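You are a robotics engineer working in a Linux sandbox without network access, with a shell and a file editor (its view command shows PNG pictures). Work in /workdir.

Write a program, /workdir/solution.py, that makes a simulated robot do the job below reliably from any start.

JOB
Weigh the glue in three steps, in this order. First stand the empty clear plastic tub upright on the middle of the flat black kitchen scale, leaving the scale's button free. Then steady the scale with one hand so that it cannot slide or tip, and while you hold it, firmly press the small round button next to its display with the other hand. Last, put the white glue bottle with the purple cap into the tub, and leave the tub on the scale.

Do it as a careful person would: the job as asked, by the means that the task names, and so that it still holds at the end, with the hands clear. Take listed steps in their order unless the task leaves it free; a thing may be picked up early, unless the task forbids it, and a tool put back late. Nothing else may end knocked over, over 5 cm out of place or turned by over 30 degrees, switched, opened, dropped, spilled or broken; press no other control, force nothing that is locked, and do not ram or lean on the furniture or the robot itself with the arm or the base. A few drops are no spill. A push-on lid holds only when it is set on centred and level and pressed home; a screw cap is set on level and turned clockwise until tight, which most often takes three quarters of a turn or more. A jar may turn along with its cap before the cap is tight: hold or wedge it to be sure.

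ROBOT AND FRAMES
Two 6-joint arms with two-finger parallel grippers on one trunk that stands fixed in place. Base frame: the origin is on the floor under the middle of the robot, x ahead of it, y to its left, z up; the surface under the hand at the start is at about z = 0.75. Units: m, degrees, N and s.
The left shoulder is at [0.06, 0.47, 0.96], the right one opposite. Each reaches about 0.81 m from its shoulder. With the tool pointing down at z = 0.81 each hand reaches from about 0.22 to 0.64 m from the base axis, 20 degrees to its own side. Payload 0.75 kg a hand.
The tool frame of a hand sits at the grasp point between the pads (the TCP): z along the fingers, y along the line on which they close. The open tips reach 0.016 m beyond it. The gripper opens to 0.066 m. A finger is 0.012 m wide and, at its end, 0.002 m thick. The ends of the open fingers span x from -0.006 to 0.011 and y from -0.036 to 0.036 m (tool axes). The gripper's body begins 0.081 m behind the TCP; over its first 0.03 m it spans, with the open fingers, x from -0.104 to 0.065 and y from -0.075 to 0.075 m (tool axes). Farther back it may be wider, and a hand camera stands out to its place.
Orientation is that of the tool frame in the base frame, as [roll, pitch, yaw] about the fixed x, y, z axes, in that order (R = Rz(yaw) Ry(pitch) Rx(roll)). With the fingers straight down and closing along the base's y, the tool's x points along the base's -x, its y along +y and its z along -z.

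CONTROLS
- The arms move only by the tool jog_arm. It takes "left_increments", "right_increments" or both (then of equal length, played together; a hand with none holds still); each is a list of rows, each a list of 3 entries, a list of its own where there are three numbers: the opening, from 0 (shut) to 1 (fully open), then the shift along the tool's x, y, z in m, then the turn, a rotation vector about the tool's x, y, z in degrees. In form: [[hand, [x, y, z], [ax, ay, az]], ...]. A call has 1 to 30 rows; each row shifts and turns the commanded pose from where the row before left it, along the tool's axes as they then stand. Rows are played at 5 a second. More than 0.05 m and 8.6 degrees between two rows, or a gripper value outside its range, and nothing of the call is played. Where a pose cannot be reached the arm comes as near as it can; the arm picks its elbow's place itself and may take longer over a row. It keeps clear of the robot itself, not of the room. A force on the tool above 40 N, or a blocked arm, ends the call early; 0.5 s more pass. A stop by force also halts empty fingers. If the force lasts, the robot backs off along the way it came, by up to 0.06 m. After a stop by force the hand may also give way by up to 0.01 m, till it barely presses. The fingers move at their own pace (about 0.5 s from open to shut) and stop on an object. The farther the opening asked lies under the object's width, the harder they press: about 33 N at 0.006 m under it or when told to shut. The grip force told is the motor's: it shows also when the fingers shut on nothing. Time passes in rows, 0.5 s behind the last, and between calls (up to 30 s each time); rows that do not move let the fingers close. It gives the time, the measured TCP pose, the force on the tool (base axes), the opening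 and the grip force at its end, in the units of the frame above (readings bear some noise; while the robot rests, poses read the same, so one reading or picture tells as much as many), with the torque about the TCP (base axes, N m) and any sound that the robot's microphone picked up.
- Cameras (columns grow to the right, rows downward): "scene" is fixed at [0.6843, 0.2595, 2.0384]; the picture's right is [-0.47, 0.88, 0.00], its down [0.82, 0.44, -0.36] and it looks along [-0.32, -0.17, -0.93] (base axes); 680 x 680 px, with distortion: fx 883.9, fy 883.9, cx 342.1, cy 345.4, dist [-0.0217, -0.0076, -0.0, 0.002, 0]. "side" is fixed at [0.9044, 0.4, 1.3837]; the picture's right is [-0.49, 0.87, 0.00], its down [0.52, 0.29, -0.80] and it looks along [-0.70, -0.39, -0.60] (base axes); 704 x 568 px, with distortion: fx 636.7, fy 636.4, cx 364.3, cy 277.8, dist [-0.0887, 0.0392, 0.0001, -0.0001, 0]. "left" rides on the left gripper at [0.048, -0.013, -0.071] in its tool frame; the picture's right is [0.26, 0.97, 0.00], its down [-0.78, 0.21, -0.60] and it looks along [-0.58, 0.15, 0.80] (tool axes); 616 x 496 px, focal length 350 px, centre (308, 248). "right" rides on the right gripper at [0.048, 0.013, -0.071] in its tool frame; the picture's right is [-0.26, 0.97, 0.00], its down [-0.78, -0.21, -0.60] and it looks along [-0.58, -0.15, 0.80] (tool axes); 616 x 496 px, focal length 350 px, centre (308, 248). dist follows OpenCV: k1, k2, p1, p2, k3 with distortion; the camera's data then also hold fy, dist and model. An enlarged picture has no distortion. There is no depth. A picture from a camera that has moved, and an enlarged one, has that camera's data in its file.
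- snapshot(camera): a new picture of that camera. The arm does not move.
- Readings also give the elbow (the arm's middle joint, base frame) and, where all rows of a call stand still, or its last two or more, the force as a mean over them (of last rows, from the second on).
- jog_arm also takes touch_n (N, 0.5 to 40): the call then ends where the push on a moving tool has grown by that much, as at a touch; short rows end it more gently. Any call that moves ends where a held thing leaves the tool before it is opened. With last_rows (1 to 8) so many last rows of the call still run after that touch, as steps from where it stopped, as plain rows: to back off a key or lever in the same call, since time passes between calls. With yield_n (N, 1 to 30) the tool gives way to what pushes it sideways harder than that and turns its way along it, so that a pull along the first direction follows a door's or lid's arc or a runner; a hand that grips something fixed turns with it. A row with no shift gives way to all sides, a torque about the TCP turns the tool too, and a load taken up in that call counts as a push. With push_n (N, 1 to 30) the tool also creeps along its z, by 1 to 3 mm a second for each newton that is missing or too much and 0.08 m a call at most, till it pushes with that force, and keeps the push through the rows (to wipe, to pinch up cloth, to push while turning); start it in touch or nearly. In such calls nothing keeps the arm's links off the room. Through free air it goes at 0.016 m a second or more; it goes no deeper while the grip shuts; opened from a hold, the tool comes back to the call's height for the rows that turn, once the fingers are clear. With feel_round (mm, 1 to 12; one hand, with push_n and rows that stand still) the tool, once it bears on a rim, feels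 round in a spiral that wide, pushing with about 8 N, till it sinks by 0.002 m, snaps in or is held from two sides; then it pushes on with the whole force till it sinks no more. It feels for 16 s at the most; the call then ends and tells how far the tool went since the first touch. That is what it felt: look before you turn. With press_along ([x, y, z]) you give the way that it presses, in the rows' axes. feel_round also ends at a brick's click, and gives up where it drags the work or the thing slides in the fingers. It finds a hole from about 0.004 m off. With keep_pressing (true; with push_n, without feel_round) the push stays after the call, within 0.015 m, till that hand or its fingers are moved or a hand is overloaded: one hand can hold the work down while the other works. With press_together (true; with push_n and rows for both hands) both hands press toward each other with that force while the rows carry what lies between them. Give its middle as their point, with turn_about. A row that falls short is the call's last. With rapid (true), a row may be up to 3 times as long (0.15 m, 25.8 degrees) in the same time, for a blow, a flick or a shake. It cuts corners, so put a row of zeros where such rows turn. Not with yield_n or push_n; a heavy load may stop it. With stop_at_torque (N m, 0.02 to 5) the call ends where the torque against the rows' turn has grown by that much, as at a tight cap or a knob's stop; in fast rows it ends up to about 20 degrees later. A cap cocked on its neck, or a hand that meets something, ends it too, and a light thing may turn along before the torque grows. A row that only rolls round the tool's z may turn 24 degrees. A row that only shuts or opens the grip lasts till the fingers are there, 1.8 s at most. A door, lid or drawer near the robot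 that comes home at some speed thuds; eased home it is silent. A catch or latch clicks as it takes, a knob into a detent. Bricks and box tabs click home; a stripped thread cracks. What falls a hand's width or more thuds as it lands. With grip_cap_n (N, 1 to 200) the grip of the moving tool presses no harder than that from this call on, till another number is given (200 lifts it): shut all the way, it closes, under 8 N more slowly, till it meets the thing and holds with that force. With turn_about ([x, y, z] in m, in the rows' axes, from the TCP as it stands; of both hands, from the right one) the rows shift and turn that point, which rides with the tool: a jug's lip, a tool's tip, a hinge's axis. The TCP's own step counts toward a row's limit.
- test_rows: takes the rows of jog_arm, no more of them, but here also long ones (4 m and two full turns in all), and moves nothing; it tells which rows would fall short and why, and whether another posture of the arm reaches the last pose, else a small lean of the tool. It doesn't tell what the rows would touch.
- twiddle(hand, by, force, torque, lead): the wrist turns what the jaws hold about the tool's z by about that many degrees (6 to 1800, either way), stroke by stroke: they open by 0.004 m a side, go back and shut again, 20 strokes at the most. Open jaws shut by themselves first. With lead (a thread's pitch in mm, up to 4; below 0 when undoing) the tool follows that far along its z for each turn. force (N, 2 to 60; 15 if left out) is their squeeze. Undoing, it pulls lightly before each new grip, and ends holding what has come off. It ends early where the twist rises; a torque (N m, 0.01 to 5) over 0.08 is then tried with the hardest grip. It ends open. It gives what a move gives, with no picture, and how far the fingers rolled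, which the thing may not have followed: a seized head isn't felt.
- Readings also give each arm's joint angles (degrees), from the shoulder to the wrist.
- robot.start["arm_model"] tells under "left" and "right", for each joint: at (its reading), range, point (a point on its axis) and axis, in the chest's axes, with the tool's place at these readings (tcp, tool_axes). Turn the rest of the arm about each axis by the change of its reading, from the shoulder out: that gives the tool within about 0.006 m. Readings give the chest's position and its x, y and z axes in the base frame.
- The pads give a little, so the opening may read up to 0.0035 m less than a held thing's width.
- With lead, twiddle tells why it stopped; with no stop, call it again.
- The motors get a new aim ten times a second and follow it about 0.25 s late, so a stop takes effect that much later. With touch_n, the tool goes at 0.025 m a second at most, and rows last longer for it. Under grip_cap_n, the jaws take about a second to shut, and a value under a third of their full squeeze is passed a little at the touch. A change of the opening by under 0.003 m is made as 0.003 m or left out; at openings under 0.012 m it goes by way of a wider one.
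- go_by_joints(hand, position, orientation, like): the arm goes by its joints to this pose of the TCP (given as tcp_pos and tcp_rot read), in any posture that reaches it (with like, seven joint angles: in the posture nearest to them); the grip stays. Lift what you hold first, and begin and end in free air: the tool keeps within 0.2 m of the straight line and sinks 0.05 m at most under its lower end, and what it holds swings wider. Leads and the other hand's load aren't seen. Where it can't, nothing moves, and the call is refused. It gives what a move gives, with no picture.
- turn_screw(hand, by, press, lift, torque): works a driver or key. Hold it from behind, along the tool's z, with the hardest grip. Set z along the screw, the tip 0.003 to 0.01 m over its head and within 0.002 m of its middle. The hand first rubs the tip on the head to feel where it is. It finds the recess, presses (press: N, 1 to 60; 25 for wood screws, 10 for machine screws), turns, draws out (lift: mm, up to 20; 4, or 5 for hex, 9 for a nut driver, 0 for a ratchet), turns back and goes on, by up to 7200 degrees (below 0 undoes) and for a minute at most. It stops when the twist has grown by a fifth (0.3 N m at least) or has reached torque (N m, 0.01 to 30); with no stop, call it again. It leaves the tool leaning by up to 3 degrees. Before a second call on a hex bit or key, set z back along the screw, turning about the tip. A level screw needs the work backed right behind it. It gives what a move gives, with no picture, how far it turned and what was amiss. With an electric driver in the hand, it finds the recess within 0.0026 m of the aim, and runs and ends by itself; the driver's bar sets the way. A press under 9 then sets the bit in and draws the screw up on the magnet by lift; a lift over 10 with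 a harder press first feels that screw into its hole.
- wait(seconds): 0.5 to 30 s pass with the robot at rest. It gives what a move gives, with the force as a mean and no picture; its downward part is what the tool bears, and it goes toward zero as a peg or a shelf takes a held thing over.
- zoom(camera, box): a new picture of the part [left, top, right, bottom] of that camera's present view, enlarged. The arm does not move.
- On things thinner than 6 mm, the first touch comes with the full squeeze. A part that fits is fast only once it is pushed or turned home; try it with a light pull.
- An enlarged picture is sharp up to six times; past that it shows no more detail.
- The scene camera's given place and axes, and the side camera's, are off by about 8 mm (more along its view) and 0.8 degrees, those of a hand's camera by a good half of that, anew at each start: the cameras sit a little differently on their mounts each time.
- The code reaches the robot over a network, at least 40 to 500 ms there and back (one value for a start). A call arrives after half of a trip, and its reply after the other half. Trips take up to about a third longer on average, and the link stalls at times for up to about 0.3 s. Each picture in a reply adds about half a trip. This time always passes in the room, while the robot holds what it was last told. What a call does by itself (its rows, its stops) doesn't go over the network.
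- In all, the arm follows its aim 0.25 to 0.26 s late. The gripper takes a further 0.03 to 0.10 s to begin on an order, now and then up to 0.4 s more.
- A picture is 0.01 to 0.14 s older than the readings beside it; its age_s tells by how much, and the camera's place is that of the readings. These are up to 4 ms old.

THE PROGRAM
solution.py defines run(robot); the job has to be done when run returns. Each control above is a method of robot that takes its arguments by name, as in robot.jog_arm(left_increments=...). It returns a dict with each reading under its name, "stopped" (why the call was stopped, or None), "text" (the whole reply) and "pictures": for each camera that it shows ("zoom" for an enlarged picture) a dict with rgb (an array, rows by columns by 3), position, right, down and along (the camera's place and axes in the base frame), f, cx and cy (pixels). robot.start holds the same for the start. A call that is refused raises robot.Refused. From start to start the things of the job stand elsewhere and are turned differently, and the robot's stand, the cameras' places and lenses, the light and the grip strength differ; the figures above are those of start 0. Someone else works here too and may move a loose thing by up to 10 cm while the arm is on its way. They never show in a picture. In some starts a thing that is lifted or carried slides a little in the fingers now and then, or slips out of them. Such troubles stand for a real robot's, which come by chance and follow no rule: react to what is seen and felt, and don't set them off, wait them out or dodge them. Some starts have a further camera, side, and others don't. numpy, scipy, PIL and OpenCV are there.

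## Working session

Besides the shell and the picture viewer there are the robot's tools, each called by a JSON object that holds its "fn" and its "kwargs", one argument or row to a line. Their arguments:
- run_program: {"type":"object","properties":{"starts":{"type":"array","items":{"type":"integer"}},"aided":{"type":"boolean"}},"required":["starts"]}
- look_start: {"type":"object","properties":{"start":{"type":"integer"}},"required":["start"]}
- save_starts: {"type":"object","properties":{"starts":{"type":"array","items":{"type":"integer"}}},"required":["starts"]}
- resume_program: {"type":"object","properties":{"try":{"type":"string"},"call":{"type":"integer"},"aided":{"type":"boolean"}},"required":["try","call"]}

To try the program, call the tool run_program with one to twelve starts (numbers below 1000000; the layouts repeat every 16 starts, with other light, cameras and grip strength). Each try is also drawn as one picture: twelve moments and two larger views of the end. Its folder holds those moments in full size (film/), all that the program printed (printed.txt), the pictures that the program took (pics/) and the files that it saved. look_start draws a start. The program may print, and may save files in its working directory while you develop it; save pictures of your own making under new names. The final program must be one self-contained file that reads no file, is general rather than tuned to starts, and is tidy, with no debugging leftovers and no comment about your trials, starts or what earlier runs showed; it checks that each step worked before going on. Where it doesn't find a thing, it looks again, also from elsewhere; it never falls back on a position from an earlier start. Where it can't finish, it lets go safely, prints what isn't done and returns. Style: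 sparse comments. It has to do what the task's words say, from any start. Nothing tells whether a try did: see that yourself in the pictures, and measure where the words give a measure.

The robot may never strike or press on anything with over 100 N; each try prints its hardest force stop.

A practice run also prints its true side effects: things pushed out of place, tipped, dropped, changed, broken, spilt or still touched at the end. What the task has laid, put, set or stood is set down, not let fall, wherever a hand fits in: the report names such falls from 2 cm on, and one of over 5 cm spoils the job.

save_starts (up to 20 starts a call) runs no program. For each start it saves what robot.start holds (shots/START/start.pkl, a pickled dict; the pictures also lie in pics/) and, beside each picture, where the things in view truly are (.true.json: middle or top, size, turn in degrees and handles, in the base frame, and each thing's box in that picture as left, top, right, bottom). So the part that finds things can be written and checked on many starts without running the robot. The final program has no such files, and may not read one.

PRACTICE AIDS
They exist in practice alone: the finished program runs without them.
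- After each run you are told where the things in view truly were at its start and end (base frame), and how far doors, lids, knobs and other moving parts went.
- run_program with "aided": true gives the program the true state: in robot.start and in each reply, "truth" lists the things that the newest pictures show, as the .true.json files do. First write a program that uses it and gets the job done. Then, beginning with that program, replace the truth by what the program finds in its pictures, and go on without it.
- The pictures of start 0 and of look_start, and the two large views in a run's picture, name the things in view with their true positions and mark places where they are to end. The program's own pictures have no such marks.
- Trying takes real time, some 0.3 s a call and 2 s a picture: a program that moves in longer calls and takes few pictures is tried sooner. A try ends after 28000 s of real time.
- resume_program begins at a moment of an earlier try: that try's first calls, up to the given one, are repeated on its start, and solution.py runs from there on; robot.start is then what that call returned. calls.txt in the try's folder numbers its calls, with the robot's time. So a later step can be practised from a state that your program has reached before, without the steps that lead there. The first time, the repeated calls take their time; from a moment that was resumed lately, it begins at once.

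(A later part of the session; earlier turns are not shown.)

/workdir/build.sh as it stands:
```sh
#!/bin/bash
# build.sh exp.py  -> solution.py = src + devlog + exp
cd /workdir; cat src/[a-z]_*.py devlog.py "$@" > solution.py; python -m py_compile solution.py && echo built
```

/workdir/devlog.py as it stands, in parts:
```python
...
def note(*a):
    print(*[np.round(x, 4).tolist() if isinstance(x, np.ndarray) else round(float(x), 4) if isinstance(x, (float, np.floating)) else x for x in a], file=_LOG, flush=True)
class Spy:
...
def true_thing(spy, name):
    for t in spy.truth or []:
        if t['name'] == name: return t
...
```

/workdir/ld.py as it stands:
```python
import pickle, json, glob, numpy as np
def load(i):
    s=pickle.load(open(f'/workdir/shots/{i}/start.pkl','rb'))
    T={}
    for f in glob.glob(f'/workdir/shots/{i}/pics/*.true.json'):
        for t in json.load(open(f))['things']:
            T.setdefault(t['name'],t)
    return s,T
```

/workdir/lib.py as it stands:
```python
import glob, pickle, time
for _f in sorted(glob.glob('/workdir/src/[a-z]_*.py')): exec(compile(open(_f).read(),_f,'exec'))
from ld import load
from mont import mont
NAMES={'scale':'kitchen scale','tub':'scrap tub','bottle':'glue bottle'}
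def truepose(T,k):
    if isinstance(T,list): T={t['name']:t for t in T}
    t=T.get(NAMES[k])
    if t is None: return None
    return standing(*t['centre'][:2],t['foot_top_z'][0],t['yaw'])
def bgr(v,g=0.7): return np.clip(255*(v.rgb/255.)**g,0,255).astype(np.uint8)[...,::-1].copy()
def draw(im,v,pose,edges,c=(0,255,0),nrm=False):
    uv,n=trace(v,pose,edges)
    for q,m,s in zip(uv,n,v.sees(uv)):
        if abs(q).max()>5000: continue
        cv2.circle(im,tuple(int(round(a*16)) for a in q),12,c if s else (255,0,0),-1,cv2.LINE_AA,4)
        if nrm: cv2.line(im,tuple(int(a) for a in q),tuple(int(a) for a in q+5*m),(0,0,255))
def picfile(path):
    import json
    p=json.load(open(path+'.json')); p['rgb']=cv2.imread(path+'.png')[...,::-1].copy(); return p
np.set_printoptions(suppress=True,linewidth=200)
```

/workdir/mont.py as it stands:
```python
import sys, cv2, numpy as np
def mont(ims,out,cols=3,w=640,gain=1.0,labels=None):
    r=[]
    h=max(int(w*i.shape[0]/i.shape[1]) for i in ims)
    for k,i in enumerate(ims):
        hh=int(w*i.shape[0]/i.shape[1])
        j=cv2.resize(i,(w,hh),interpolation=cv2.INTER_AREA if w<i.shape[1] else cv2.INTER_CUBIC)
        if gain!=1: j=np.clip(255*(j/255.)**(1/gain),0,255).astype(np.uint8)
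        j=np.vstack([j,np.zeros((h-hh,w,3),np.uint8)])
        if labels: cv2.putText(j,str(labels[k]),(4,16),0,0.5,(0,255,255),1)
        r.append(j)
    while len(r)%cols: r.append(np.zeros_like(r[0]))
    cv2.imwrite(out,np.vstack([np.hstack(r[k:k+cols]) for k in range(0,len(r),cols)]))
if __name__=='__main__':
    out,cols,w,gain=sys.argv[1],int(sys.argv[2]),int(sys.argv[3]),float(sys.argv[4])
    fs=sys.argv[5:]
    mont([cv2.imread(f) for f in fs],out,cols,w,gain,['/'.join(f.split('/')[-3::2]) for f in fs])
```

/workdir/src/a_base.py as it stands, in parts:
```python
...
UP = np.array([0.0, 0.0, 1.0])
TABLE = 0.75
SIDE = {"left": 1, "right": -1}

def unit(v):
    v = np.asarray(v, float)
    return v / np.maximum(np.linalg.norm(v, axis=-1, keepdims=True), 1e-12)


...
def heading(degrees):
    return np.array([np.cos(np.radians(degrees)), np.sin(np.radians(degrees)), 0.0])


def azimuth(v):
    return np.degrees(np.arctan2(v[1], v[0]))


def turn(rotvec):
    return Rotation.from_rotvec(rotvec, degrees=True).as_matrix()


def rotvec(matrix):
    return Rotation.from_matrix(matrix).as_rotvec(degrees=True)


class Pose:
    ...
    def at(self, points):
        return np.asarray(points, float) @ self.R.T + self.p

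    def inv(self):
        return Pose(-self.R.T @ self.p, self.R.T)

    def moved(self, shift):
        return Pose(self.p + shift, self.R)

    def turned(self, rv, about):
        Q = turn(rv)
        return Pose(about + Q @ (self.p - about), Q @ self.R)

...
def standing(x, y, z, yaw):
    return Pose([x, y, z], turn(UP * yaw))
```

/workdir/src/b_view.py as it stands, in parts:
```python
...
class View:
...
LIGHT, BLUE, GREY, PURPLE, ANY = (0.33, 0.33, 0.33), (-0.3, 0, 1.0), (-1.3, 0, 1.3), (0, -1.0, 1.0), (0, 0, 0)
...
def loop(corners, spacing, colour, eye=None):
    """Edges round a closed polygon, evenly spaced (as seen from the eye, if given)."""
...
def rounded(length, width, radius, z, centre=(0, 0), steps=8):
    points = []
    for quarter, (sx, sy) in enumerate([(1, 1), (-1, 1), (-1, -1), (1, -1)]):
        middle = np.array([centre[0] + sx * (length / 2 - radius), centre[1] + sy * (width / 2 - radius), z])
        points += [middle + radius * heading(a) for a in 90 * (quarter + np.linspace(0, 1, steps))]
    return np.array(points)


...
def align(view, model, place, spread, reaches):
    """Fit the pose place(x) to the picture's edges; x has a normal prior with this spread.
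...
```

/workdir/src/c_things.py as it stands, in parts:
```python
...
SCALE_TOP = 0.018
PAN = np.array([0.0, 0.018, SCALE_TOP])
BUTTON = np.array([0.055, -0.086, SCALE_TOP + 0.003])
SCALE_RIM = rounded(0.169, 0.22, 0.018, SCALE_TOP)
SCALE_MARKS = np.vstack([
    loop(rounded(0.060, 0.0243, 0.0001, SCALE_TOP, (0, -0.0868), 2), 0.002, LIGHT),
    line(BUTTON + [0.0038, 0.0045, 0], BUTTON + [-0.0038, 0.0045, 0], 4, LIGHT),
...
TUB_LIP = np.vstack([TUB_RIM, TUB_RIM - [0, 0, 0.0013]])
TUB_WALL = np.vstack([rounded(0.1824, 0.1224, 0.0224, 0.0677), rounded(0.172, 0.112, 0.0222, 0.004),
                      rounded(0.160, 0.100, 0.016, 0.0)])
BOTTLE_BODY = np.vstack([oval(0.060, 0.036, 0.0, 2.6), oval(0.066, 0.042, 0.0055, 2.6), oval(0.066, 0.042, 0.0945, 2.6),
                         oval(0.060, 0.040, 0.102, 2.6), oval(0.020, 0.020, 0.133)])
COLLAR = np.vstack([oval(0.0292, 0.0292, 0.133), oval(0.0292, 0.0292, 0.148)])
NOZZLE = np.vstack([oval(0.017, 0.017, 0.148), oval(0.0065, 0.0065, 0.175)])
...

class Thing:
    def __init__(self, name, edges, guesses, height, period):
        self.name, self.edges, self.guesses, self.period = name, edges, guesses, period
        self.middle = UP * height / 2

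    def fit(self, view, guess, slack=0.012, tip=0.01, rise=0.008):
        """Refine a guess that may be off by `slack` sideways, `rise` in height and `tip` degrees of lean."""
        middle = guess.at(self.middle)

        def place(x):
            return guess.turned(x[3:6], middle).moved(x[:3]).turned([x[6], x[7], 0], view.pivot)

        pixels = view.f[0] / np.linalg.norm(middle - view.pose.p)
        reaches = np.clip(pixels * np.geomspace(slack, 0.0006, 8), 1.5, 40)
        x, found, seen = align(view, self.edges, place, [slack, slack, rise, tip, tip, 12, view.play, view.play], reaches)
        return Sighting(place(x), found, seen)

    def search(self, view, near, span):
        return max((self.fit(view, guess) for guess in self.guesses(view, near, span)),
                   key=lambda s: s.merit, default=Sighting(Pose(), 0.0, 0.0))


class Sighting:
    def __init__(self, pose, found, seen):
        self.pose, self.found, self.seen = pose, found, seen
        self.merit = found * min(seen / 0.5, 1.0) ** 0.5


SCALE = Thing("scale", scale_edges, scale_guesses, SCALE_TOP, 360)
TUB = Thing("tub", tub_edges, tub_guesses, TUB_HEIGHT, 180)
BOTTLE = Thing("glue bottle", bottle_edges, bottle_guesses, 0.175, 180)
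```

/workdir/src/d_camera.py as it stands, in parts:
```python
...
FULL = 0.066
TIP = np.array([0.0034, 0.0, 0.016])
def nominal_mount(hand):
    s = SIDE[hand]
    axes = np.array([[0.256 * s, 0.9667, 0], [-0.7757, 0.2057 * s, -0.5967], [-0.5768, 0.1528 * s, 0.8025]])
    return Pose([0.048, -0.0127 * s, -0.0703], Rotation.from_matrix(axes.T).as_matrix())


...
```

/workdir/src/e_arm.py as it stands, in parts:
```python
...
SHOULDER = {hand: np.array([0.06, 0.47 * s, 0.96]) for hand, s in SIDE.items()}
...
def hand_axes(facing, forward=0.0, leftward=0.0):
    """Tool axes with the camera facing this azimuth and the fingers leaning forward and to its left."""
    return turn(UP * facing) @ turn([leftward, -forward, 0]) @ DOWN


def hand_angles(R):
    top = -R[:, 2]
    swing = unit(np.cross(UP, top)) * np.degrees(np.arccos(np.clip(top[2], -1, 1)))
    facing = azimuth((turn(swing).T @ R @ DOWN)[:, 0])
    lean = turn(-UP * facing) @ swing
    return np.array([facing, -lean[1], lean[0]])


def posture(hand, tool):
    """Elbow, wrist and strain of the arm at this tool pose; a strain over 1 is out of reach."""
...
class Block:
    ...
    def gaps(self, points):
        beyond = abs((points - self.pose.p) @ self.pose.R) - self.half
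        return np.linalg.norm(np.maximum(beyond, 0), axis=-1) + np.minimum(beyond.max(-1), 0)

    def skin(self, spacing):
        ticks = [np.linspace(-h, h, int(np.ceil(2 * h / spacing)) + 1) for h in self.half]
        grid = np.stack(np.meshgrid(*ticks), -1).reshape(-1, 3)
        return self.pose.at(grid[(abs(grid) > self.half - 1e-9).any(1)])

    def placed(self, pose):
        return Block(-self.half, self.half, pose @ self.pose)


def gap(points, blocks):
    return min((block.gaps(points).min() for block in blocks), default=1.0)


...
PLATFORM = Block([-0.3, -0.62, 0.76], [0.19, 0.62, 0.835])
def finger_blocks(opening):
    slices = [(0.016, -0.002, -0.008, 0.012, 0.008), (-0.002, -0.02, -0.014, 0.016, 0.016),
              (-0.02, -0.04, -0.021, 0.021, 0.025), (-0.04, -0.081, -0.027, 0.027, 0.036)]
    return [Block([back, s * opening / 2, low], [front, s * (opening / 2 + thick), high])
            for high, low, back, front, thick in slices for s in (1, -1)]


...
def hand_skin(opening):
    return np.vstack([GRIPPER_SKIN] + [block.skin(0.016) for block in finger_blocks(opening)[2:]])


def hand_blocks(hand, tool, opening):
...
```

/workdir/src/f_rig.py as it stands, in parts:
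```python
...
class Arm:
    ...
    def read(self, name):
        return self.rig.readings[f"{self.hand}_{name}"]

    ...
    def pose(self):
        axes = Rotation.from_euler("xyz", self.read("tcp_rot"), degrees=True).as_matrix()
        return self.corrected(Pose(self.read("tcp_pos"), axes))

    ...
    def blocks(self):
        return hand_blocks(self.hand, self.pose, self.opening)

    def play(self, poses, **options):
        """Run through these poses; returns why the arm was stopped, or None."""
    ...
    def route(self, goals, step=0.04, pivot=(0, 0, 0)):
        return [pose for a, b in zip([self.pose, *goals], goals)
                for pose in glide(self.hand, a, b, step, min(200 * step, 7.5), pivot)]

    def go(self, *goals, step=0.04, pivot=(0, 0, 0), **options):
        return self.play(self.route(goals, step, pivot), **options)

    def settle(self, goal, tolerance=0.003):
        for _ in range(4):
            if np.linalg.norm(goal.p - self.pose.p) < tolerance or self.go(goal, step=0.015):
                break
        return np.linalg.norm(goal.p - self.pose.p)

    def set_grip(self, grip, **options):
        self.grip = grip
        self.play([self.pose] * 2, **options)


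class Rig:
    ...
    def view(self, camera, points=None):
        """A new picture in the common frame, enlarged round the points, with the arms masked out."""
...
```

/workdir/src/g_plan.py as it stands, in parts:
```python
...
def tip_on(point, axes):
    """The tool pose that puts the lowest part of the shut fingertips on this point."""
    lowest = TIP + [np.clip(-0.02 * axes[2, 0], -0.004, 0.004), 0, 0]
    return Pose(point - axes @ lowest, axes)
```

```bash
cd /workdir && cat > exp3.py <<'EOF'


def run(robot):
    import pickle
    robot = Spy(robot); rig = Rig(robot); L, Rr = rig.arms['left'], rig.arms['right']
    for arm in rig.arms.values():
        arm.go(arm.rest); arm.set_grip(0.0)
    rng = np.random.default_rng(1); out = []
    for ha in ((0, 0, -25), (-150, 0, 22), (-40, 15, -20)):
        H = tip_on(np.array([0.33, 0.065, 0.86]), hand_axes(*ha))
        Rr.go(Pose([0.33, -0.3, 1.0], hand_axes(20, 0, 10)))
        L.go(H.moved(UP * .12), H); L.settle(H)
        n = 0
        while n < 70:
            K = tip_on(np.array([0.33 + rng.uniform(-.05, .05), 0.065 - rng.uniform(.07, .17), 0.86]), hand_axes(rng.uniform(-50, 60), rng.uniform(-20, 30), rng.uniform(0, 35)))
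            g = gap(K.at(hand_skin(0)), L.blocks())
            if posture('right', K)[2] > .85 or not -0.01 < g < 0.06 or gap(K.at(hand_skin(0)), [PLATFORM]) < 0.04: continue
            n += 1
            poses = Rr.route([K.moved([0, -.1, 0]), K], 0.05)
            poses = poses[::2][:-1] + [poses[-1]]
            rows = [[0.0, (a.R.T @ (b.p - a.p)).tolist(), rotvec(a.R.T @ b.R).tolist()] for a, b in zip([Rr.pose, *poses], poses)]
            t = robot._r.test_rows(right_increments=rows)['text']
            out.append((L.pose.p, L.pose.R, K.p, K.R, g, t))
        L.go(H.moved(UP * .12))
    pickle.dump(out, open('meet.pkl', 'wb'))
EOF
./build.sh exp3.py
```

```text
built
```

{"fn": "run_program", "kwargs": {
  "starts": [5]
}}

```text
start 5: the program ran to its end; ended at 56 s after 226 calls; force stops 0; side effects: none; picture: runs/006_start5/film.png
truly, at the start (base frame, m): scrap tub middle [0.313, 0.2, 0.785], turned 164.0 degrees; kitchen scale pan top [0.418, 0.0, 0.768], turned -90.0 degrees; kitchen scale middle [0.4, 0.0, 0.759], turned -90.0 degrees; kitchen scale tare button middle [0.314, -0.055, 0.769], slid to -0.0 (shut 0.0, open 0.002); glue bottle middle [0.331, -0.2, 0.837], turned -85.0 degrees; foam flower middle [0.759, -0.145, 0.791], turned 90.0 degrees; foam flower middle [0.756, -0.067, 0.791], turned 90.0 degrees; foam tulip middle [0.771, -0.095, 0.807], turned 90.0 degrees; foam offcut middle [0.628, 0.133, 0.789], turned 3.0 degrees; foam offcut middle [0.672, 0.129, 0.823], turned 94.0 degrees; foam flower middle [0.761, -0.223, 0.791], turned 90.0 degrees; foam offcut middle [0.681, 0.122, 0.806], turned 67.0 degrees; foam flower middle [0.785, -0.016, 0.791], turned 90.0 degrees
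truly, at the end (base frame, m): scrap tub middle [0.313, 0.2, 0.785], turned 164.0 degrees; kitchen scale pan top [0.418, 0.0, 0.768], turned -90.0 degrees; kitchen scale middle [0.4, 0.0, 0.759], turned -90.0 degrees; kitchen scale tare button middle [0.314, -0.055, 0.769], slid to -0.0 (shut 0.0, open 0.002); glue bottle middle [0.331, -0.2, 0.837], turned -85.0 degrees; foam offcut middle [0.628, 0.133, 0.789], turned 3.0 degrees; foam offcut middle [0.672, 0.129, 0.823], turned 94.0 degrees; foam offcut middle [0.629, 0.251, 0.819], turned 96.0 degrees; foam offcut middle [0.681, 0.122, 0.806], turned 67.0 degrees; foam offcut middle [0.654, 0.229, 0.81], turned 144.0 degrees; foam flower middle [0.761, -0.223, 0.791], turned 90.0 degrees; wooden box lid middle [0.65, -0.526, 0.819], turned to -0.0 degrees (shut 0.0, open 100.0); foam flower middle [0.756, -0.067, 0.791], turned 90.0 degrees; foam flower middle [0.785, -0.016, 0.791], turned 90.0 degrees; foam flower middle [0.759, -0.145, 0.791], turned 90.0 degrees; foam offcut middle [0.642, 0.317, 0.786], turned 65.0 degrees
truly, parts that move: kitchen scale tare button slides from 0 (shut) to 2 (open) mm: -0 at the start, -0 to -0 on the way, -0 at the end; wooden box lid turns from 0 (shut) to 100 (open) degrees: -0 at the start, -0 to -0 on the way, -0 at the end
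```

```bash
cd /workdir && cat > t7.py <<'EOF'
exec(open('lib.py').read())
D=pickle.load(open('runs/006_start5/meet.pkl','rb'))
import collections
print(collections.Counter(('meet other' if 'other arm' in d[5] else 'body' if 'body' in d[5] else 'ok' if 'every row' in d[5] else 'else') for d in D))
print([d[5] for d in D if 'other arm' in d[5]][0])
for k in range(3):
    E=sorted(D[70*k:70*k+70],key=lambda d:d[4])
    print(' '.join(f"{d[4]*1000:.0f}{'X' if 'other arm' in d[5] else 'B' if 'body' in d[5] else '' if 'every row' in d[5] else '?'}" for d in E))
EOF
python t7.py
```

```text
Counter({'ok': 210})Traceback (most recent call last):
  File "/workdir/t7.py", line 5, in <module>
    print([d[5] for d in D if 'other arm' in d[5]][0])
          ~~~~~~~~~~~~~~~~~~~~~~~~~~~~~~~~~~~~~~~~^^^
IndexError: list index out of range
```

```bash
cd /workdir && python - <<'EOF'
import pickle
D=pickle.load(open('runs/006_start5/meet.pkl','rb'))
print(set(d[5] for d in D)); print(min(d[4] for d in D))
EOF
cut -c1-250 runs/006_start5/trace.txt
```

```text
{'every row is in reach'}
-0.009583926593021801
  #1 jog_arm {'left_increments': 11} t 2.8 l [0.2953, 0.597, 1.0762] F[-9.6, -4.9, -7.3] o0.0661 g0.1 
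  #2 jog_arm {'left_increments': 2} t 4.3 l [0.297, 0.5993, 1.076] F[-9.3, -4.9, -7.9] o0.0 g25.6 
  #3 jog_arm {'right_increments': 13} t 7.5 r [0.2979, -0.5978, 1.076] F[-7.8, 5.5, -8.3] o0.0661 g0.0 
  #4 jog_arm {'right_increments': 2} t 8.9 r [0.2973, -0.6001, 1.0764] F[-7.2, 5.2, -4.5] o0.0 g25.7 
  #5 jog_arm {'right_increments': 8} t 11.2 r [0.3282, -0.3045, 1.0006] F[-10.4, -5.3, -2.1] o0.0 g25.8 
  #6 jog_arm {'left_increments': 17} t 15.2 l [0.3387, 0.0755, 0.8752] F[3.5, -2.2, 5.7] o0.0 g25.7 
  #7 jog_arm {'left_increments': 1} t 16.0 l [0.3338, 0.0712, 0.8722] F[3.5, -3.5, 6.3] o0.0 g26.0 
  #8 jog_arm {'left_increments': 4} t 24.7 l [0.3298, 0.0735, 0.9743] F[-1.4, 1.0, -9.1] o0.0 g25.9 
  #9 jog_arm {'right_increments': 1} t 25.5 r [0.3323, -0.3, 0.9995] F[5.2, 2.1, 5.1] o0.0 g26.2 
  #10 jog_arm {'left_increments': 24} t 30.9 l [0.3276, 0.0634, 0.898] F[2.1, -2.6, 5.1] o0.0 g25.5 
  #11 jog_arm {'left_increments': 2} t 31.9 l [0.3243, 0.0681, 0.8731] F[1.6, -4.3, 6.8] o0.0 g26.4 
  #12 jog_arm {'left_increments': 4} t 40.5 l [0.3218, 0.0711, 0.9727] F[-1.6, 1.3, -7.1] o0.0 g26.0 
  #13 jog_arm {'right_increments': 1} t 41.4 r [0.3313, -0.3, 0.9984] F[5.4, 2.8, 1.2] o0.0 g26.0 
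  #14 jog_arm {'left_increments': 19} t 45.8 l [0.3416, 0.0614, 0.8986] F[3.6, -2.4, 5.5] o0.0 g25.6 
  #15 jog_arm {'left_increments': 2} t 46.8 l [0.3365, 0.0679, 0.8763] F[3.6, -2.6, 6.2] o0.0 g26.5 
  #16 jog_arm {'left_increments': 4} t 55.5 l [0.3339, 0.0686, 0.973] F[0.0, 0.7, -8.5] o0.0 g25.5 
```

```bash
cd /workdir && python - <<'EOF'
exec(open('lib.py').read())
import json
def tool(f,h):
    v=View(picfile('runs/005_start0/pics/'+f)); return v.pose@nominal_mount(h).inv()
for a,b in (('062_left','078_right'),('071_left','078_right')):
    Lp=tool(a,'left'); Rp=tool(b,'right')
    print(Lp.p,hand_angles(Lp.R),Rp.p,hand_angles(Rp.R))
    print([round(bl.gaps(Lp.at(hand_skin(0))).min(),3) for bl in hand_blocks('right',Rp,0)])
    print([round(bl.gaps(Rp.at(hand_skin(0))).min(),3) for bl in hand_blocks('left',Lp,0)])
    print(min(gap(x.skin(.02),hand_blocks('right',Rp,0)) for x in hand_blocks('left',Lp,0)))
EOF
```

```text
[0.28336469 0.01100726 0.94346162] [43.69227296  1.86298906 21.12380305] [ 0.30435044 -0.14016649  0.9820678 ] [62.65589445 14.31152033 -4.2796211 ]
[np.float64(0.051), np.float64(-0.02), np.float64(0.025), np.float64(0.098), np.float64(0.054), np.float64(0.051), np.float64(0.051), np.float64(0.045), np.float64(0.046), np.float64(0.041), np.float64(0.04), np.float64(0.032), np.float64(0.038), np.float64(0.395), np.float64(0.352), np.float64(0.078)]
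[np.float64(0.039), np.float64(0.063), np.float64(0.044), np.float64(0.032), np.float64(-0.018), np.float64(0.131), np.float64(0.127), np.float64(0.117), np.float64(0.109), np.float64(0.103), np.float64(0.089), np.float64(0.077), np.float64(0.062), np.float64(0.535), np.float64(0.255), np.float64(-0.023)]
-0.021389795664632522
[0.2817232  0.01138998 0.88352942] [43.92443938  2.1923779  22.76727401] [ 0.30435044 -0.14016649  0.9820678 ] [62.65589445 14.31152033 -4.2796211 ]
[np.float64(0.04), np.float64(-0.006), np.float64(0.022), np.float64(0.103), np.float64(0.051), np.float64(0.043), np.float64(0.043), np.float64(0.05), np.float64(0.05), np.float64(0.044), np.float64(0.046), np.float64(0.04), np.float64(0.04), np.float64(0.392), np.float64(0.364), np.float64(0.094)]
[np.float64(0.05), np.float64(0.095), np.float64(0.089), np.float64(0.057), np.float64(-0.007), np.float64(0.161), np.float64(0.159), np.float64(0.145), np.float64(0.139), np.float64(0.127), np.float64(0.118), np.float64(0.095), np.float64(0.079), np.float64(0.535), np.float64(0.254), np.float64(-0.021)]
-0.017078459814818744
```

```bash
cd /workdir && cat > exp4.py <<'EOF'


def run(robot):
    robot = Spy(robot); rig = Rig(robot); L, Rr = rig.arms['left'], rig.arms['right']
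    rig.readings = robot.wait(seconds=0.5)
    robot.snapshot(camera='scene')
    L.mount.p, Rr.mount.p = np.array([0.0452, -0.0142, -0.0697]), np.array([0.0524, 0.0138, -0.0764])
    L.bias, L.offset = turn([-0.9286, 0.333, -1.36]), np.array([-0.0022, -0.0004, 0.0055])
    Rr.bias, Rr.offset = turn([0.0047, 0.0096, 2.0489]), np.array([-0.0007, -0.0045, -0.0005])
    S = standing(.376, -.022, .75, -46)
    rig.frames = {k: View(robot.snapshot(camera=k)['pictures'][k]) for k in ('scene', 'left', 'right')}; rig.fixed = {'scene': Pose(), 'side': Pose()}
    disp = S.at(rounded(.16, .1, .01, .018, (0, -.08)))
    Rr.go(Rr.rest)
    L.set_grip(0.0); Rr.set_grip(0.0)
    H = tip_on(S.at([-.065, -.086, SCALE_TOP]), hand_axes(-140, -10, 20))
    K = tip_on(S.at(BUTTON), hand_axes(14, -15, 20))
    note('strain', posture('left', H)[2], posture('right', K)[2], gap(K.at(hand_skin(0)), hand_blocks('left', H, 0)))
    L.go(H.moved(UP * .15 - .05 * H.R[:, 2]), H.moved(-.05 * H.R[:, 2])); L.settle(H.moved(-.05 * H.R[:, 2]))
    v = rig.view('left'); s = SCALE.fit(v, S); note('scale', s.pose.p, s.pose.yaw, s.pose.lean, s.found, s.seen)
    L.go(H.moved(UP * .008), step=.01); L.settle(H.moved(UP * .008))
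    L.play([L.pose] * 10, push_n=12, keep_pressing=True, press_along=(L.pose.R.T @ L.bias @ -UP).tolist())
    note('tip', S.inv().at(L.pose.at(TIP)))
    rig.view('left'); rig.view('scene', disp)
    Rr.go(K.moved(UP * .15 - .08 * K.R[:, 2]), K.moved(-.05 * K.R[:, 2])); Rr.settle(K.moved(-.05 * K.R[:, 2]))
    v = rig.view('right'); s = SCALE.fit(v, S); note('scale', s.pose.p, s.pose.yaw, s.pose.lean, s.found, s.seen)
    Rr.go(K.moved(UP * .012), step=.01); Rr.settle(K.moved(UP * .012))
    v = rig.view('right'); s = SCALE.fit(v, S); note('scale', s.pose.p, s.pose.yaw, s.pose.lean, s.found, s.seen, 'tip', s.pose.inv().at(Rr.pose.at(TIP)))
    note('left', L.read('tcp_pos'), L.read('contact_force'))
    Rr.play([Rr.pose] * 10, push_n=12, keep_pressing=True, press_along=(Rr.pose.R.T @ Rr.bias @ -UP).tolist())
    note(rig.readings['text'])
    v = rig.view('right'); s = SCALE.fit(v, S); note('scale', s.pose.p, s.pose.yaw, s.pose.lean, s.found, s.seen, 'tip', s.pose.inv().at(Rr.pose.at(TIP)), true_thing(robot, 'kitchen scale tare button'))
    note('left', L.read('tcp_pos'), L.read('contact_force'))
    rig.view('side')
    Rr.go(K.moved(-.05 * K.R[:, 2]), step=.015)
    rig.view('right')
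    L.go(H.moved(-.08 * H.R[:, 2]), step=.02)
    rig.view('right')
    L.go(H.moved(UP * .15 - .08 * H.R[:, 2]), L.rest)
    Rr.go(K.moved(UP * .2 - .08 * K.R[:, 2]), Rr.rest)
    rig.view('scene', disp)
EOF
./build.sh exp4.py
```

```text
built
```

{"fn": "resume_program", "kwargs": {
  "try": "runs/005_start0",
  "call": 42,
  "aided": true
}}

```text
start 0: the program ran to its end; ended at 113 s after 33 calls; force stops 0; side effects: none; picture: runs/007_start0/film.png
truly, at the start (base frame, m): scrap tub middle [0.39, 0.328, 0.785], turned -180.0 degrees; kitchen scale pan top [0.389, -0.01, 0.768], turned -46.0 degrees; kitchen scale middle [0.376, -0.022, 0.759], turned -46.0 degrees; kitchen scale tare button middle [0.352, -0.121, 0.769], slid to -0.0 (shut 0.0, open 0.002); glue bottle middle [0.367, -0.275, 0.837], turned 103.0 degrees; foam flower middle [0.756, -0.067, 0.791], turned 90.0 degrees; foam flower middle [0.759, -0.146, 0.791], turned 90.0 degrees; foam tulip middle [0.771, -0.095, 0.807], turned 90.0 degrees; foam offcut middle [0.628, 0.133, 0.789], turned 2.0 degrees; foam offcut middle [0.672, 0.128, 0.823], turned 94.0 degrees; foam flower middle [0.761, -0.224, 0.791], turned 90.0 degrees; foam offcut middle [0.681, 0.122, 0.806], turned 67.0 degrees; foam flower middle [0.785, -0.016, 0.791], turned 90.0 degrees
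truly, at the end (base frame, m): scrap tub middle [0.393, -0.006, 0.803], turned 134.0 degrees; kitchen scale pan top [0.389, -0.009, 0.768], turned -47.0 degrees; kitchen scale middle [0.376, -0.022, 0.759], turned -47.0 degrees; kitchen scale tare button middle [0.351, -0.121, 0.769], slid to -0.0 (shut 0.0, open 0.002); glue bottle middle [0.367, -0.275, 0.837], turned 103.0 degrees; unpainted foam flower head middle [0.47, 0.711, 0.759], turned 104.0 degrees; wooden box lid middle [0.65, -0.526, 0.819], turned to -0.0 degrees (shut 0.0, open 100.0)
truly, parts that move: kitchen scale tare button slides from 0 (shut) to 2 (open) mm: -0 at the start, -0 to 2 on the way, -0 at the end; wooden box lid turns from 0 (shut) to 100 (open) degrees: -0 at the start, -0 to -0 on the way, -0 at the end
```

```bash
cd /workdir && sed -n '8,$p' runs/007_start0/trace.txt | grep -v '^left_\|^right_\|^chest\|^clock' | cut -c1-300; cd runs/007_start0/pics; F=$(ls *.png | tail -10); cd /workdir; python mont.py m0.png 5 390 1.5 $(for f in $F; do echo runs/007_start0/pics/$f; done)
```

```text
  #8 jog_arm {'right_increments': 2} t 71.6 r [0.2983, -0.5941, 1.0768] F[-6.8, 4.6, -5.4] o0.0 g25.8 
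strain 0.0087 0 0.0487
  #9 jog_arm {'left_increments': 26} t 77.5 l [0.248, -0.0215, 0.824] F[1.2, -4.7, 5.2] o0.0 g25.3 
  #10 jog_arm {'left_increments': 1} t 78.5 l [0.2471, -0.0211, 0.8186] F[-2.0, 7.1, 2.2] o0.0 g26.0 
  #11 jog_arm {'left_increments': 1} t 79.5 l [0.2475, -0.0231, 0.8199] F[-5.5, 16.6, 0.9] o0.0 g25.6 
  #12 jog_arm {'left_increments': 1} t 80.5 l [0.2489, -0.0235, 0.8211] F[-2.5, 15.1, -1.8] o0.0 g25.9 
  #13 snapshot {'camera': 'left'}
scale [0.3755, -0.0246, 0.7543] -46.6008 0.7365 0.9345 0.6649
  #14 jog_arm {'left_increments': 5} t 82.8 l [0.2641, -0.0341, 0.791] F[-5.7, 17.3, 3.9] o0.0 g25.6 
  #15 jog_arm {'left_increments': 1} t 83.7 l [0.2662, -0.0328, 0.7868] F[-4.8, 12.9, 4.6] o0.0 g25.7 
  #16 jog_arm {'left_increments': 10, 'push_n': 12, 'keep_pressing': True, 'press_along': [-0.18223552549214747, -0.3330657224591906, 0.9251256335067894]} t 85.1 l [0.2681, -0.0351, 0.7816] F[-6.7, 18.6, 16.0] o0.0 g25.9 
      | left hand out of reach, approached as far as the arm can: row 3 (row 3: the arm would meet the robot's body; short by 0.0 m and 0.0 degrees)
tip [-0.0608, -0.083, 0.0229]
  #17 snapshot {'camera': 'left'}
  #18 zoom {'camera': 'scene', 'box': [192, 285, 328, 421]}
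  #19 jog_arm {'right_increments': 17} t 90.2 r [0.3769, -0.1381, 0.831] F[5.0, 3.2, 5.3] o0.0 g25.1 
  #20 jog_arm {'right_increments': 1} t 91.2 r [0.3739, -0.1346, 0.8293] F[0.6, 1.3, 4.1] o0.0 g25.9 
  #21 snapshot {'camera': 'right'}
scale [0.3769, -0.0254, 0.7465] -45.5653 0.2315 0.8579 0.4611
  #22 jog_arm {'right_increments': 4} t 93.2 r [0.3587, -0.1212, 0.7998] F[4.5, 2.5, 4.7] o0.0 g25.6 
  #23 snapshot {'camera': 'right'}
scale [0.377, -0.0261, 0.7457] -45.6062 1.0552 0.9866 0.4154 tip [0.0499, -0.0875, 0.0381]
left [0.2691, -0.037, 0.7816] [-5.3, 11.6, 15.6]
  #24 jog_arm {'right_increments': 10, 'push_n': 12, 'keep_pressing': True, 'press_along': [-0.2554457579357906, -0.34016873476281256, 0.9050042522786713]} t 96.4 r [0.3589, -0.1213, 0.7819] F[1.7, -3.6, 16.6] o0.0 g25.4 
      | heard: click
right joints allow a turn about the tool's z of: [160.0, -180.0]
heard: click
  #25 snapshot {'camera': 'right'}
scale [0.3769, -0.0255, 0.7464] -45.3831 0.3559 0.8678 0.4051 tip [0.05, -0.0874, 0.0208] {'name': 'kitchen scale tare button', 'centre': [0.352, -0.121, 0.767], 'handles': [[0.352, -0.121, 0.768]], 'moves': 'slides', 'axis': [0.0, 0.0, -1.0], 'now': 0.002, 'shut_open': [0.0, 0.002]}
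left [0.2694, -0.0372, 0.7815] [-5.5, 10.7, 15.7]
  #26 snapshot {'camera': 'side'}
  #27 jog_arm {'right_increments': 4} t 98.9 r [0.3651, -0.1379, 0.8051] F[-4.7, -1.5, -8.5] o0.0 g26.4 
  #28 snapshot {'camera': 'right'}
  #29 jog_arm {'left_increments': 4} t 100.9 l [0.2387, -0.0173, 0.8227] F[5.2, -18.1, -6.6] o0.0 g25.7 
  #30 snapshot {'camera': 'right'}
  #31 jog_arm {'left_increments': 27} t 107.5 l [0.2995, 0.6012, 1.0711] F[-9.4, -7.3, -7.1] o0.0 g26.2 
  #32 jog_arm {'right_increments': 19} t 112.0 r [0.2939, -0.5938, 1.0796] F[-7.3, 4.6, -8.0] o0.0 g26.0 
  #33 zoom {'camera': 'scene', 'box': [192, 285, 328, 421]}
```

View /workdir/m0.png

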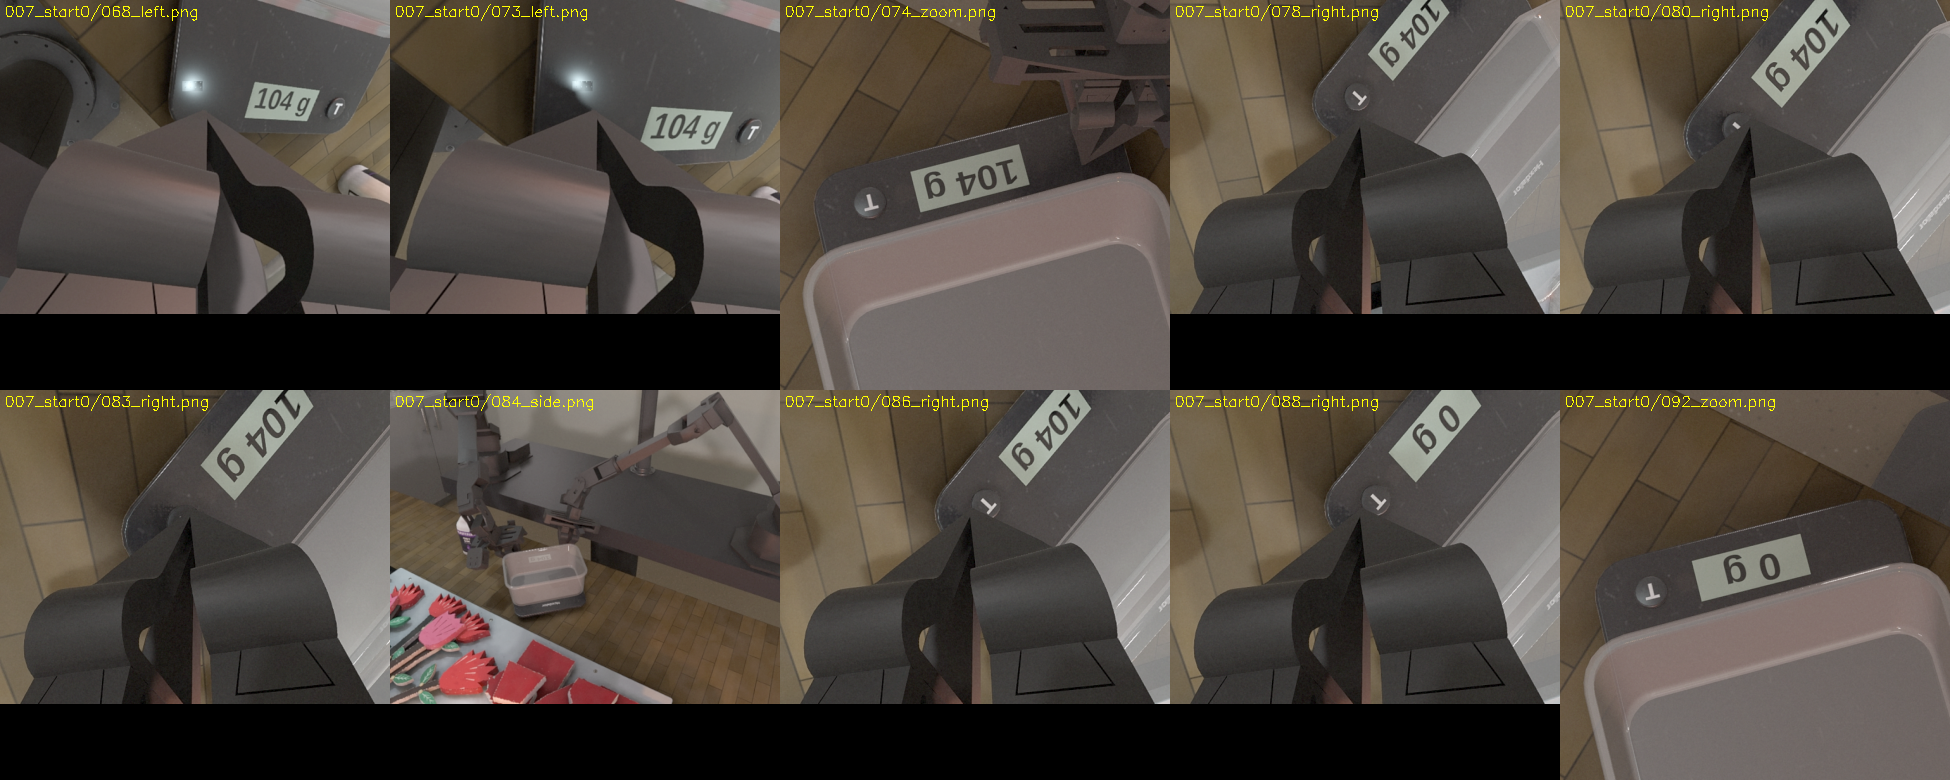

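```bash
cd /workdir
cat > src/g_plan.py <<'EOF'


# ---------------------------------------------------------------- choosing poses

FURNITURE = [PLATFORM, Block([0.2, -1.0, 0.7], [1.0, 1.0, TABLE - 0.005])]
AWKWARD = 60.0


def effort(hand, poses, opening, obstacles, room=0.03):
    """How awkward these tool poses are, by the arm's strain and its nearness to obstacles."""
    total = 0.0
    for pose in poses:
        elbow, wrist, strain = posture(hand, pose)
        if strain > 1:
            total += 100 * strain
            continue
        nearest = min(gap(pose.at(hand_skin(round(opening, 2))), FURNITURE + obstacles),
                      gap(np.linspace(wrist, elbow, 8), obstacles) - 0.04)
        total += 2 * strain ** 2 + 6 * strain ** 8 + (max(room - nearest, 0) / 0.008) ** 3
    return total


def unseen(hand, tool, opening, points, blocks=()):
    """The share of the points that the hand's camera would miss from this pose."""
    camera = tool @ nominal_mount(hand)
    x, y, z = camera.inv().at(points).T
    missed = (abs(x) > 0.82 * z) | (abs(y) > 0.66 * z)
    rays = points + unit(camera.p - points) * np.linspace(0.01, 1, 24)[:, None, None] * z[:, None]
    for block in [*blocks, *(finger.placed(tool) for finger in finger_blocks(opening))]:
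        missed |= (block.gaps(rays) < 0).any(0)
    return missed.mean()


def vantage(hand, points, obstacles, screens=()):
    """A tool pose from which the hand's camera has a good view of the points."""
    target, options = points.mean(0), []
    outward = azimuth(target - SHOULDER[hand])
    for swing, slope, distance in itertools.product(range(-60, 61, 20), (38, 50, 62, 74), (0.3, 0.35, 0.4)):
        axes = hand_axes(outward + swing - 12 * SIDE[hand], 68 - slope)
        eye = target + distance * (np.sin(np.radians(slope)) * UP - np.cos(np.radians(slope)) * heading(outward + swing))
        tool = Pose(eye - axes @ nominal_mount(hand).p, axes)
        cost = effort(hand, [tool], FULL, obstacles, 0.05) + 15 * unseen(hand, tool, FULL, points, screens)
        options.append((cost + (swing / 60) ** 2 + ((slope - 50) / 25) ** 2 + 8 * distance, tool))
    return min(options, key=lambda option: option[0])[1]


def backed(tool, distance):
    return tool.moved(-distance * tool.R[:, 2])


def detour(arm, goal, obstacles):
    """The easiest way to the goal: straight, or over the things on the table."""
    def raised(tool, height, pull):
        rise = max(height - tool.p[2], 0)
        inward = heading(azimuth(SHOULDER[arm.hand] - tool.p))
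        return tool.moved(rise * UP + pull * inward * min(np.linalg.norm(SHOULDER[arm.hand] - tool.p) / 0.5, 1) ** 4)

    def cost(way):
        poses = arm.route(way, 0.03)
        return effort(arm.hand, poses, arm.opening, obstacles, 0.04) + 0.3 * len(poses)

    levels = list(itertools.product((0.9, 0.97, 1.04), (0.0, 0.05, 0.1)))
    ways = [[goal]] + [[raised(arm.pose, *level), raised(goal, *level), goal] for level in levels]
    return min(ways, key=cost)


def tub_grips():
    """Pinches on the middle of each wall, tipped a little so that the tub hangs level."""
    for (inward, distance), along, forward in itertools.product(
            [(0, 0.09), (90, 0.06), (180, 0.09), (270, 0.06)], (1, -1), range(-30, 31, 10)):
        axes = turn(np.cross(heading(inward), UP) * 7) @ hand_axes(inward - 90 * along, forward)
        yield Pose(UP * 0.056 - distance * heading(inward), axes), (forward / 25) ** 2 + 25 * (distance - 0.06)


def bottle_grips():
    for facing, forward in itertools.product(range(0, 360, 15), (15, 30, 45)):
        yield Pose(UP * 0.139, hand_axes(facing, forward)), ((forward - 25) / 20) ** 2


def tip_on(point, axes):
    """The tool pose that puts the lowest part of the shut fingertips on this point."""
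    lowest = TIP + [np.clip(-0.02 * axes[2, 0], -0.004, 0.004), 0, 0]
    return Pose(point - axes @ lowest, axes)


def press_poses(scale, obstacles):
    """The holding hand and its pose, then the pressing hand and its pose."""
    def ranked(hand, spot):
        options = []
        for facing, forward, leftward in itertools.product(range(0, 360, 20), range(-30, 31, 10), range(-30, 31, 10)):
            lean = np.hypot(forward, leftward)
            tool = tip_on(scale.at(spot), hand_axes(facing, forward, leftward))
            if lean < 37 and posture(hand, tool)[2] < 1 and unseen(hand, backed(tool, 0.03), 0, scale.at(DISPLAY)) < 0.3:
                cost = effort(hand, [tool, backed(tool, 0.06)], 0, obstacles, 0.02)
                options.append((cost + effort(hand, [tool.moved(-0.015 * UP)], 0, [], 0.02) + (lean / 30) ** 2, tool))
        return sorted(options, key=lambda option: option[0])[:50]

    holder, presser = ("left", "right") if scale.at(HOLD)[1] > scale.at(BUTTON)[1] else ("right", "left")
    best, presses = (AWKWARD, None, None), ranked(presser, BUTTON)
    for hold_cost, hold in ranked(holder, HOLD):
        blocks = hand_blocks(holder, hold, 0)
        for press_cost, press in presses:
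            if hold_cost + press_cost < best[0]:
                cost = hold_cost + press_cost + (max(0.05 - gap(press.at(hand_skin(0)), blocks), 0) / 0.015) ** 3
                best = min(best, (cost, hold, press), key=lambda option: option[0])
    note('press plan', best[0])  # DEV
    if best[1] is None:
        raise Trouble("there is no room for both hands at the scale")
    return holder, best[1], presser, best[2]
EOF
python - <<'EOF'
s=open('/workdir/src/c_things.py').read()
s=s.replace('''SCALE_RIM = rounded(0.169, 0.22, 0.018, SCALE_TOP)
SCALE_MARKS = np.vstack([
    loop(rounded(0.060, 0.0243, 0.0001, SCALE_TOP, (0, -0.0868), 2), 0.002, LIGHT),''','''HOLD = np.array([-0.064, -0.085, SCALE_TOP])
DISPLAY = rounded(0.060, 0.0243, 0.0001, SCALE_TOP, (0, -0.0868), 2)
SCALE_RIM = rounded(0.169, 0.22, 0.018, SCALE_TOP)
SCALE_MARKS = np.vstack([
    loop(DISPLAY, 0.002, LIGHT),''')
a=s.index('class Thing:')
s=s[:a]+'''class Thing:
    def __init__(self, name, edges, guesses, solids):
        self.name, self.edges, self.guesses, self.solids = name, edges, guesses, solids
        self.points = np.vstack(solids)
        self.middle = UP * self.points[:, 2].max() / 2

    def blocks(self, pose):
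        return [Block(solid.min(0), solid.max(0), pose) for solid in self.solids]

    def fit(self, view, guess, slack=0.012, tip=0.01, rise=0.008):
        """Refine a guess that may be off by `slack` sideways, `rise` in height and `tip` degrees of lean."""
        middle = guess.at(self.middle)

        def place(x):
            return guess.turned(x[3:6], middle).moved(x[:3]).turned([x[6], x[7], 0], view.pivot)

        pixels = view.f[0] / np.linalg.norm(middle - view.pose.p)
        reaches = np.clip(pixels * np.geomspace(slack, 0.0006, 8), 1.5, 40)
        x, found, seen = align(view, self.edges, place, [slack, slack, rise, tip, tip, 12, view.play, view.play], reaches)
        return Sighting(place(x), found, seen)

    def search(self, view, near, span, **freedom):
        return best_of(self.fit(view, guess, **freedom) for guess in self.guesses(view, near, np.ones(2) * span))


class Sighting:
    def __init__(self, pose, found, seen):
        self.pose, self.found, self.seen = pose, found, seen
        self.merit = found * min(seen / 0.4, 1.0) ** 0.4


def best_of(sightings):
    return max(sightings, key=lambda sighting: sighting.merit, default=Sighting(Pose(), 0.0, 0.0))


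SCALE = Thing("scale", scale_edges, scale_guesses, [np.vstack([SCALE_RIM, SCALE_RIM * [1, 1, 0]])])
TUB = Thing("tub", tub_edges, tub_guesses, [np.vstack([TUB_LIP, TUB_WALL])])
BOTTLE = Thing("glue bottle", bottle_edges, bottle_guesses, [BOTTLE_BODY, np.vstack([COLLAR, NOZZLE])])
THINGS = [SCALE, TUB, BOTTLE]
'''
open('/workdir/src/c_things.py','w').write(s)
s=open('/workdir/src/a_base.py').read()
s=s.replace('''

def unit(v):''','''

class Trouble(Exception):
    """Something went wrong that looking again and starting the step afresh may mend."""


def unit(v):''',1)
open('/workdir/src/a_base.py','w').write(s)
s=open('/workdir/lib.py').read()
s=s.replace("import glob, pickle, time\n","import glob, pickle, time\ndef note(*a): print(*[np.round(x,4) if isinstance(x,(np.ndarray,float)) else x for x in a])\n")
open('/workdir/lib.py','w').write(s)
EOF
cat > t6.py <<'EOF'
exec(open('lib.py').read())
for i in range(16):
    s,T=load(i); S=truepose(T,'scale'); t=time.time()
    ob=TUB.blocks(S@Pose(PAN))+BOTTLE.blocks(truepose(T,'bottle'))
    try: h,H,p,K=press_poses(S,ob)
    except Trouble as e: print(i,e); continue
    g=gap(K.at(hand_skin(0)),hand_blocks(h,H,0))
    print('   ',i,S.p[:2],round(S.yaw),'gap %.3f'%g,np.round(hand_angles(H.R)),np.round(hand_angles(K.R)),'strain %.2f %.2f'%(posture('left',H)[2],posture('right',K)[2]),'tub %.3f %.3f plat %.3f %.3f'%(*[gap(X.at(hand_skin(0)),ob) for X in (H,K)],*[gap(X.at(hand_skin(0)),[PLATFORM]) for X in (H,K)]),'%.1fs'%(time.time()-t))
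EOF
python t6.py | paste - -
```

```text
press plan 12.0569	    0 [ 0.376 -0.022] -46 gap 0.027 [-140.   -0.    0.] [40. -0. 30.] strain 0.57 0.00 tub 0.012 0.008 plat 0.031 0.130 1.3s
press plan 2.403	    1 [ 0.434 -0.029] -64 gap 0.045 [ 20.  20. -10.] [20. 10. 30.] strain 0.18 0.28 tub 0.020 0.017 plat 0.041 0.129 1.2s
press plan 9.3773	    2 [0.354 0.004] -72 gap 0.027 [-160.   -0.    0.] [20.  0. 30.] strain 0.05 0.17 tub 0.013 0.007 plat 0.023 0.051 1.4s
press plan 3.9287	    3 [ 0.4   -0.003] -114 gap 0.045 [-20.  10. -30.] [-20.  10.  10.] strain 0.45 0.06 tub 0.016 0.012 plat 0.096 0.029 1.5s
press plan 5.1745	    4 [0.477 0.052] -89 gap 0.047 [ -0.  10. -10.] [ 0. -0. 30.] strain 0.25 0.17 tub 0.014 0.009 plat 0.127 0.139 1.9s
press plan 8.3077	    5 [0.4 0. ] -90 gap 0.046 [  0.  -0. -30.] [ 0. 10. 10.] strain 0.64 0.20 tub 0.008 0.015 plat 0.062 0.052 1.9s
press plan 7.9871	    6 [0.394 0.016] -89 gap 0.047 [ -0.  10. -10.] [ 0. -0. 30.] strain 0.35 0.64 tub 0.014 0.009 plat 0.045 0.056 1.7s
press plan 5.9801	    7 [0.39  0.072] -103 gap 0.045 [-20.  10. -30.] [-20.  10.  10.] strain 0.50 0.30 tub 0.010 0.013 plat 0.070 0.024 1.5s
press plan 3.0477	    8 [ 0.431 -0.053] -112 gap 0.045 [-20.  10. -30.] [-20.  10.  10.] strain 0.29 0.10 tub 0.015 0.014 plat 0.124 0.060 1.5s
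press plan 8.5805	    9 [ 0.346 -0.037] -111 gap 0.033 [120. -30.  20.] [160.  -0.   0.] strain 0.64 0.05 tub 0.012 0.015 plat 0.025 0.015 1.5s
press plan 7.5292	    10 [ 0.427 -0.034] -95 gap 0.041 [  0.  -0. -30.] [ 20.  30. -10.] strain 0.47 0.02 tub 0.007 0.026 plat 0.095 0.035 2.4s
press plan 11.9944	    11 [0.352 0.074] -101 gap 0.042 [-20.  10. -30.] [180.   0. -10.] strain 0.65 0.35 tub 0.009 0.007 plat 0.029 0.034 1.4s
press plan 11.7619	    12 [0.341 0.02 ] -113 gap 0.032 [120. -30.  20.] [160.  -0.   0.] strain 0.55 0.17 tub 0.013 0.014 plat 0.024 0.009 1.3s
press plan 21.8677	    13 [0.324 0.038] -97 gap 0.025 [180.  -0.  10.] [180.   0. -20.] strain 0.52 0.51 tub 0.010 0.004 plat 0.027 0.009 1.3s
press plan 11.6689	    14 [0.361 0.066] -96 gap 0.046 [  0.  -0. -30.] [180.   0. -10.] strain 0.74 0.39 tub 0.007 0.011 plat 0.031 0.034 1.5s
press plan 3.0812	    15 [0.432 0.041] -109 gap 0.045 [-20.  10. -30.] [-20.  10.  10.] strain 0.32 0.27 tub 0.014 0.015 plat 0.121 0.062 1.3s
```

```bash
cd /workdir && cat > exp3.py <<'EOF'


def run(robot):
    import pickle
    robot = Spy(robot); rig = Rig(robot); L, Rr = rig.arms['left'], rig.arms['right']
    for arm in rig.arms.values():
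        arm.go(arm.rest); arm.set_grip(0.0)
    rng = np.random.default_rng(1); out = []
    Rr.go(Pose([0.33, -0.2, 0.95], hand_axes(20, 0, 10)))
    while len(out) < 500:
        K = tip_on(np.array([rng.uniform(.21, .32), rng.uniform(-.12, .02), rng.uniform(.745, .775)]), hand_axes(rng.uniform(-100, 200), rng.uniform(-30, 30), rng.uniform(-30, 30)))
        g = gap(K.at(hand_skin(0)), [PLATFORM])
        if posture('right', K)[2] > .85 or not -0.025 < g < 0.035: continue
        poses = Rr.route([K.moved([0.05, 0, .1]), K], 0.05)
        poses = poses[::3][:-1] + [poses[-1]]
        rows = [[0.0, (a.R.T @ (b.p - a.p)).tolist(), rotvec(a.R.T @ b.R).tolist()] for a, b in zip([Rr.pose, *poses], poses)]
        t = robot._r.test_rows(right_increments=rows)['text']
        out.append((K.p, K.R, g, t))
    pickle.dump(out, open('meet.pkl', 'wb'))
EOF
./build.sh exp3.py
```

```text
built
```

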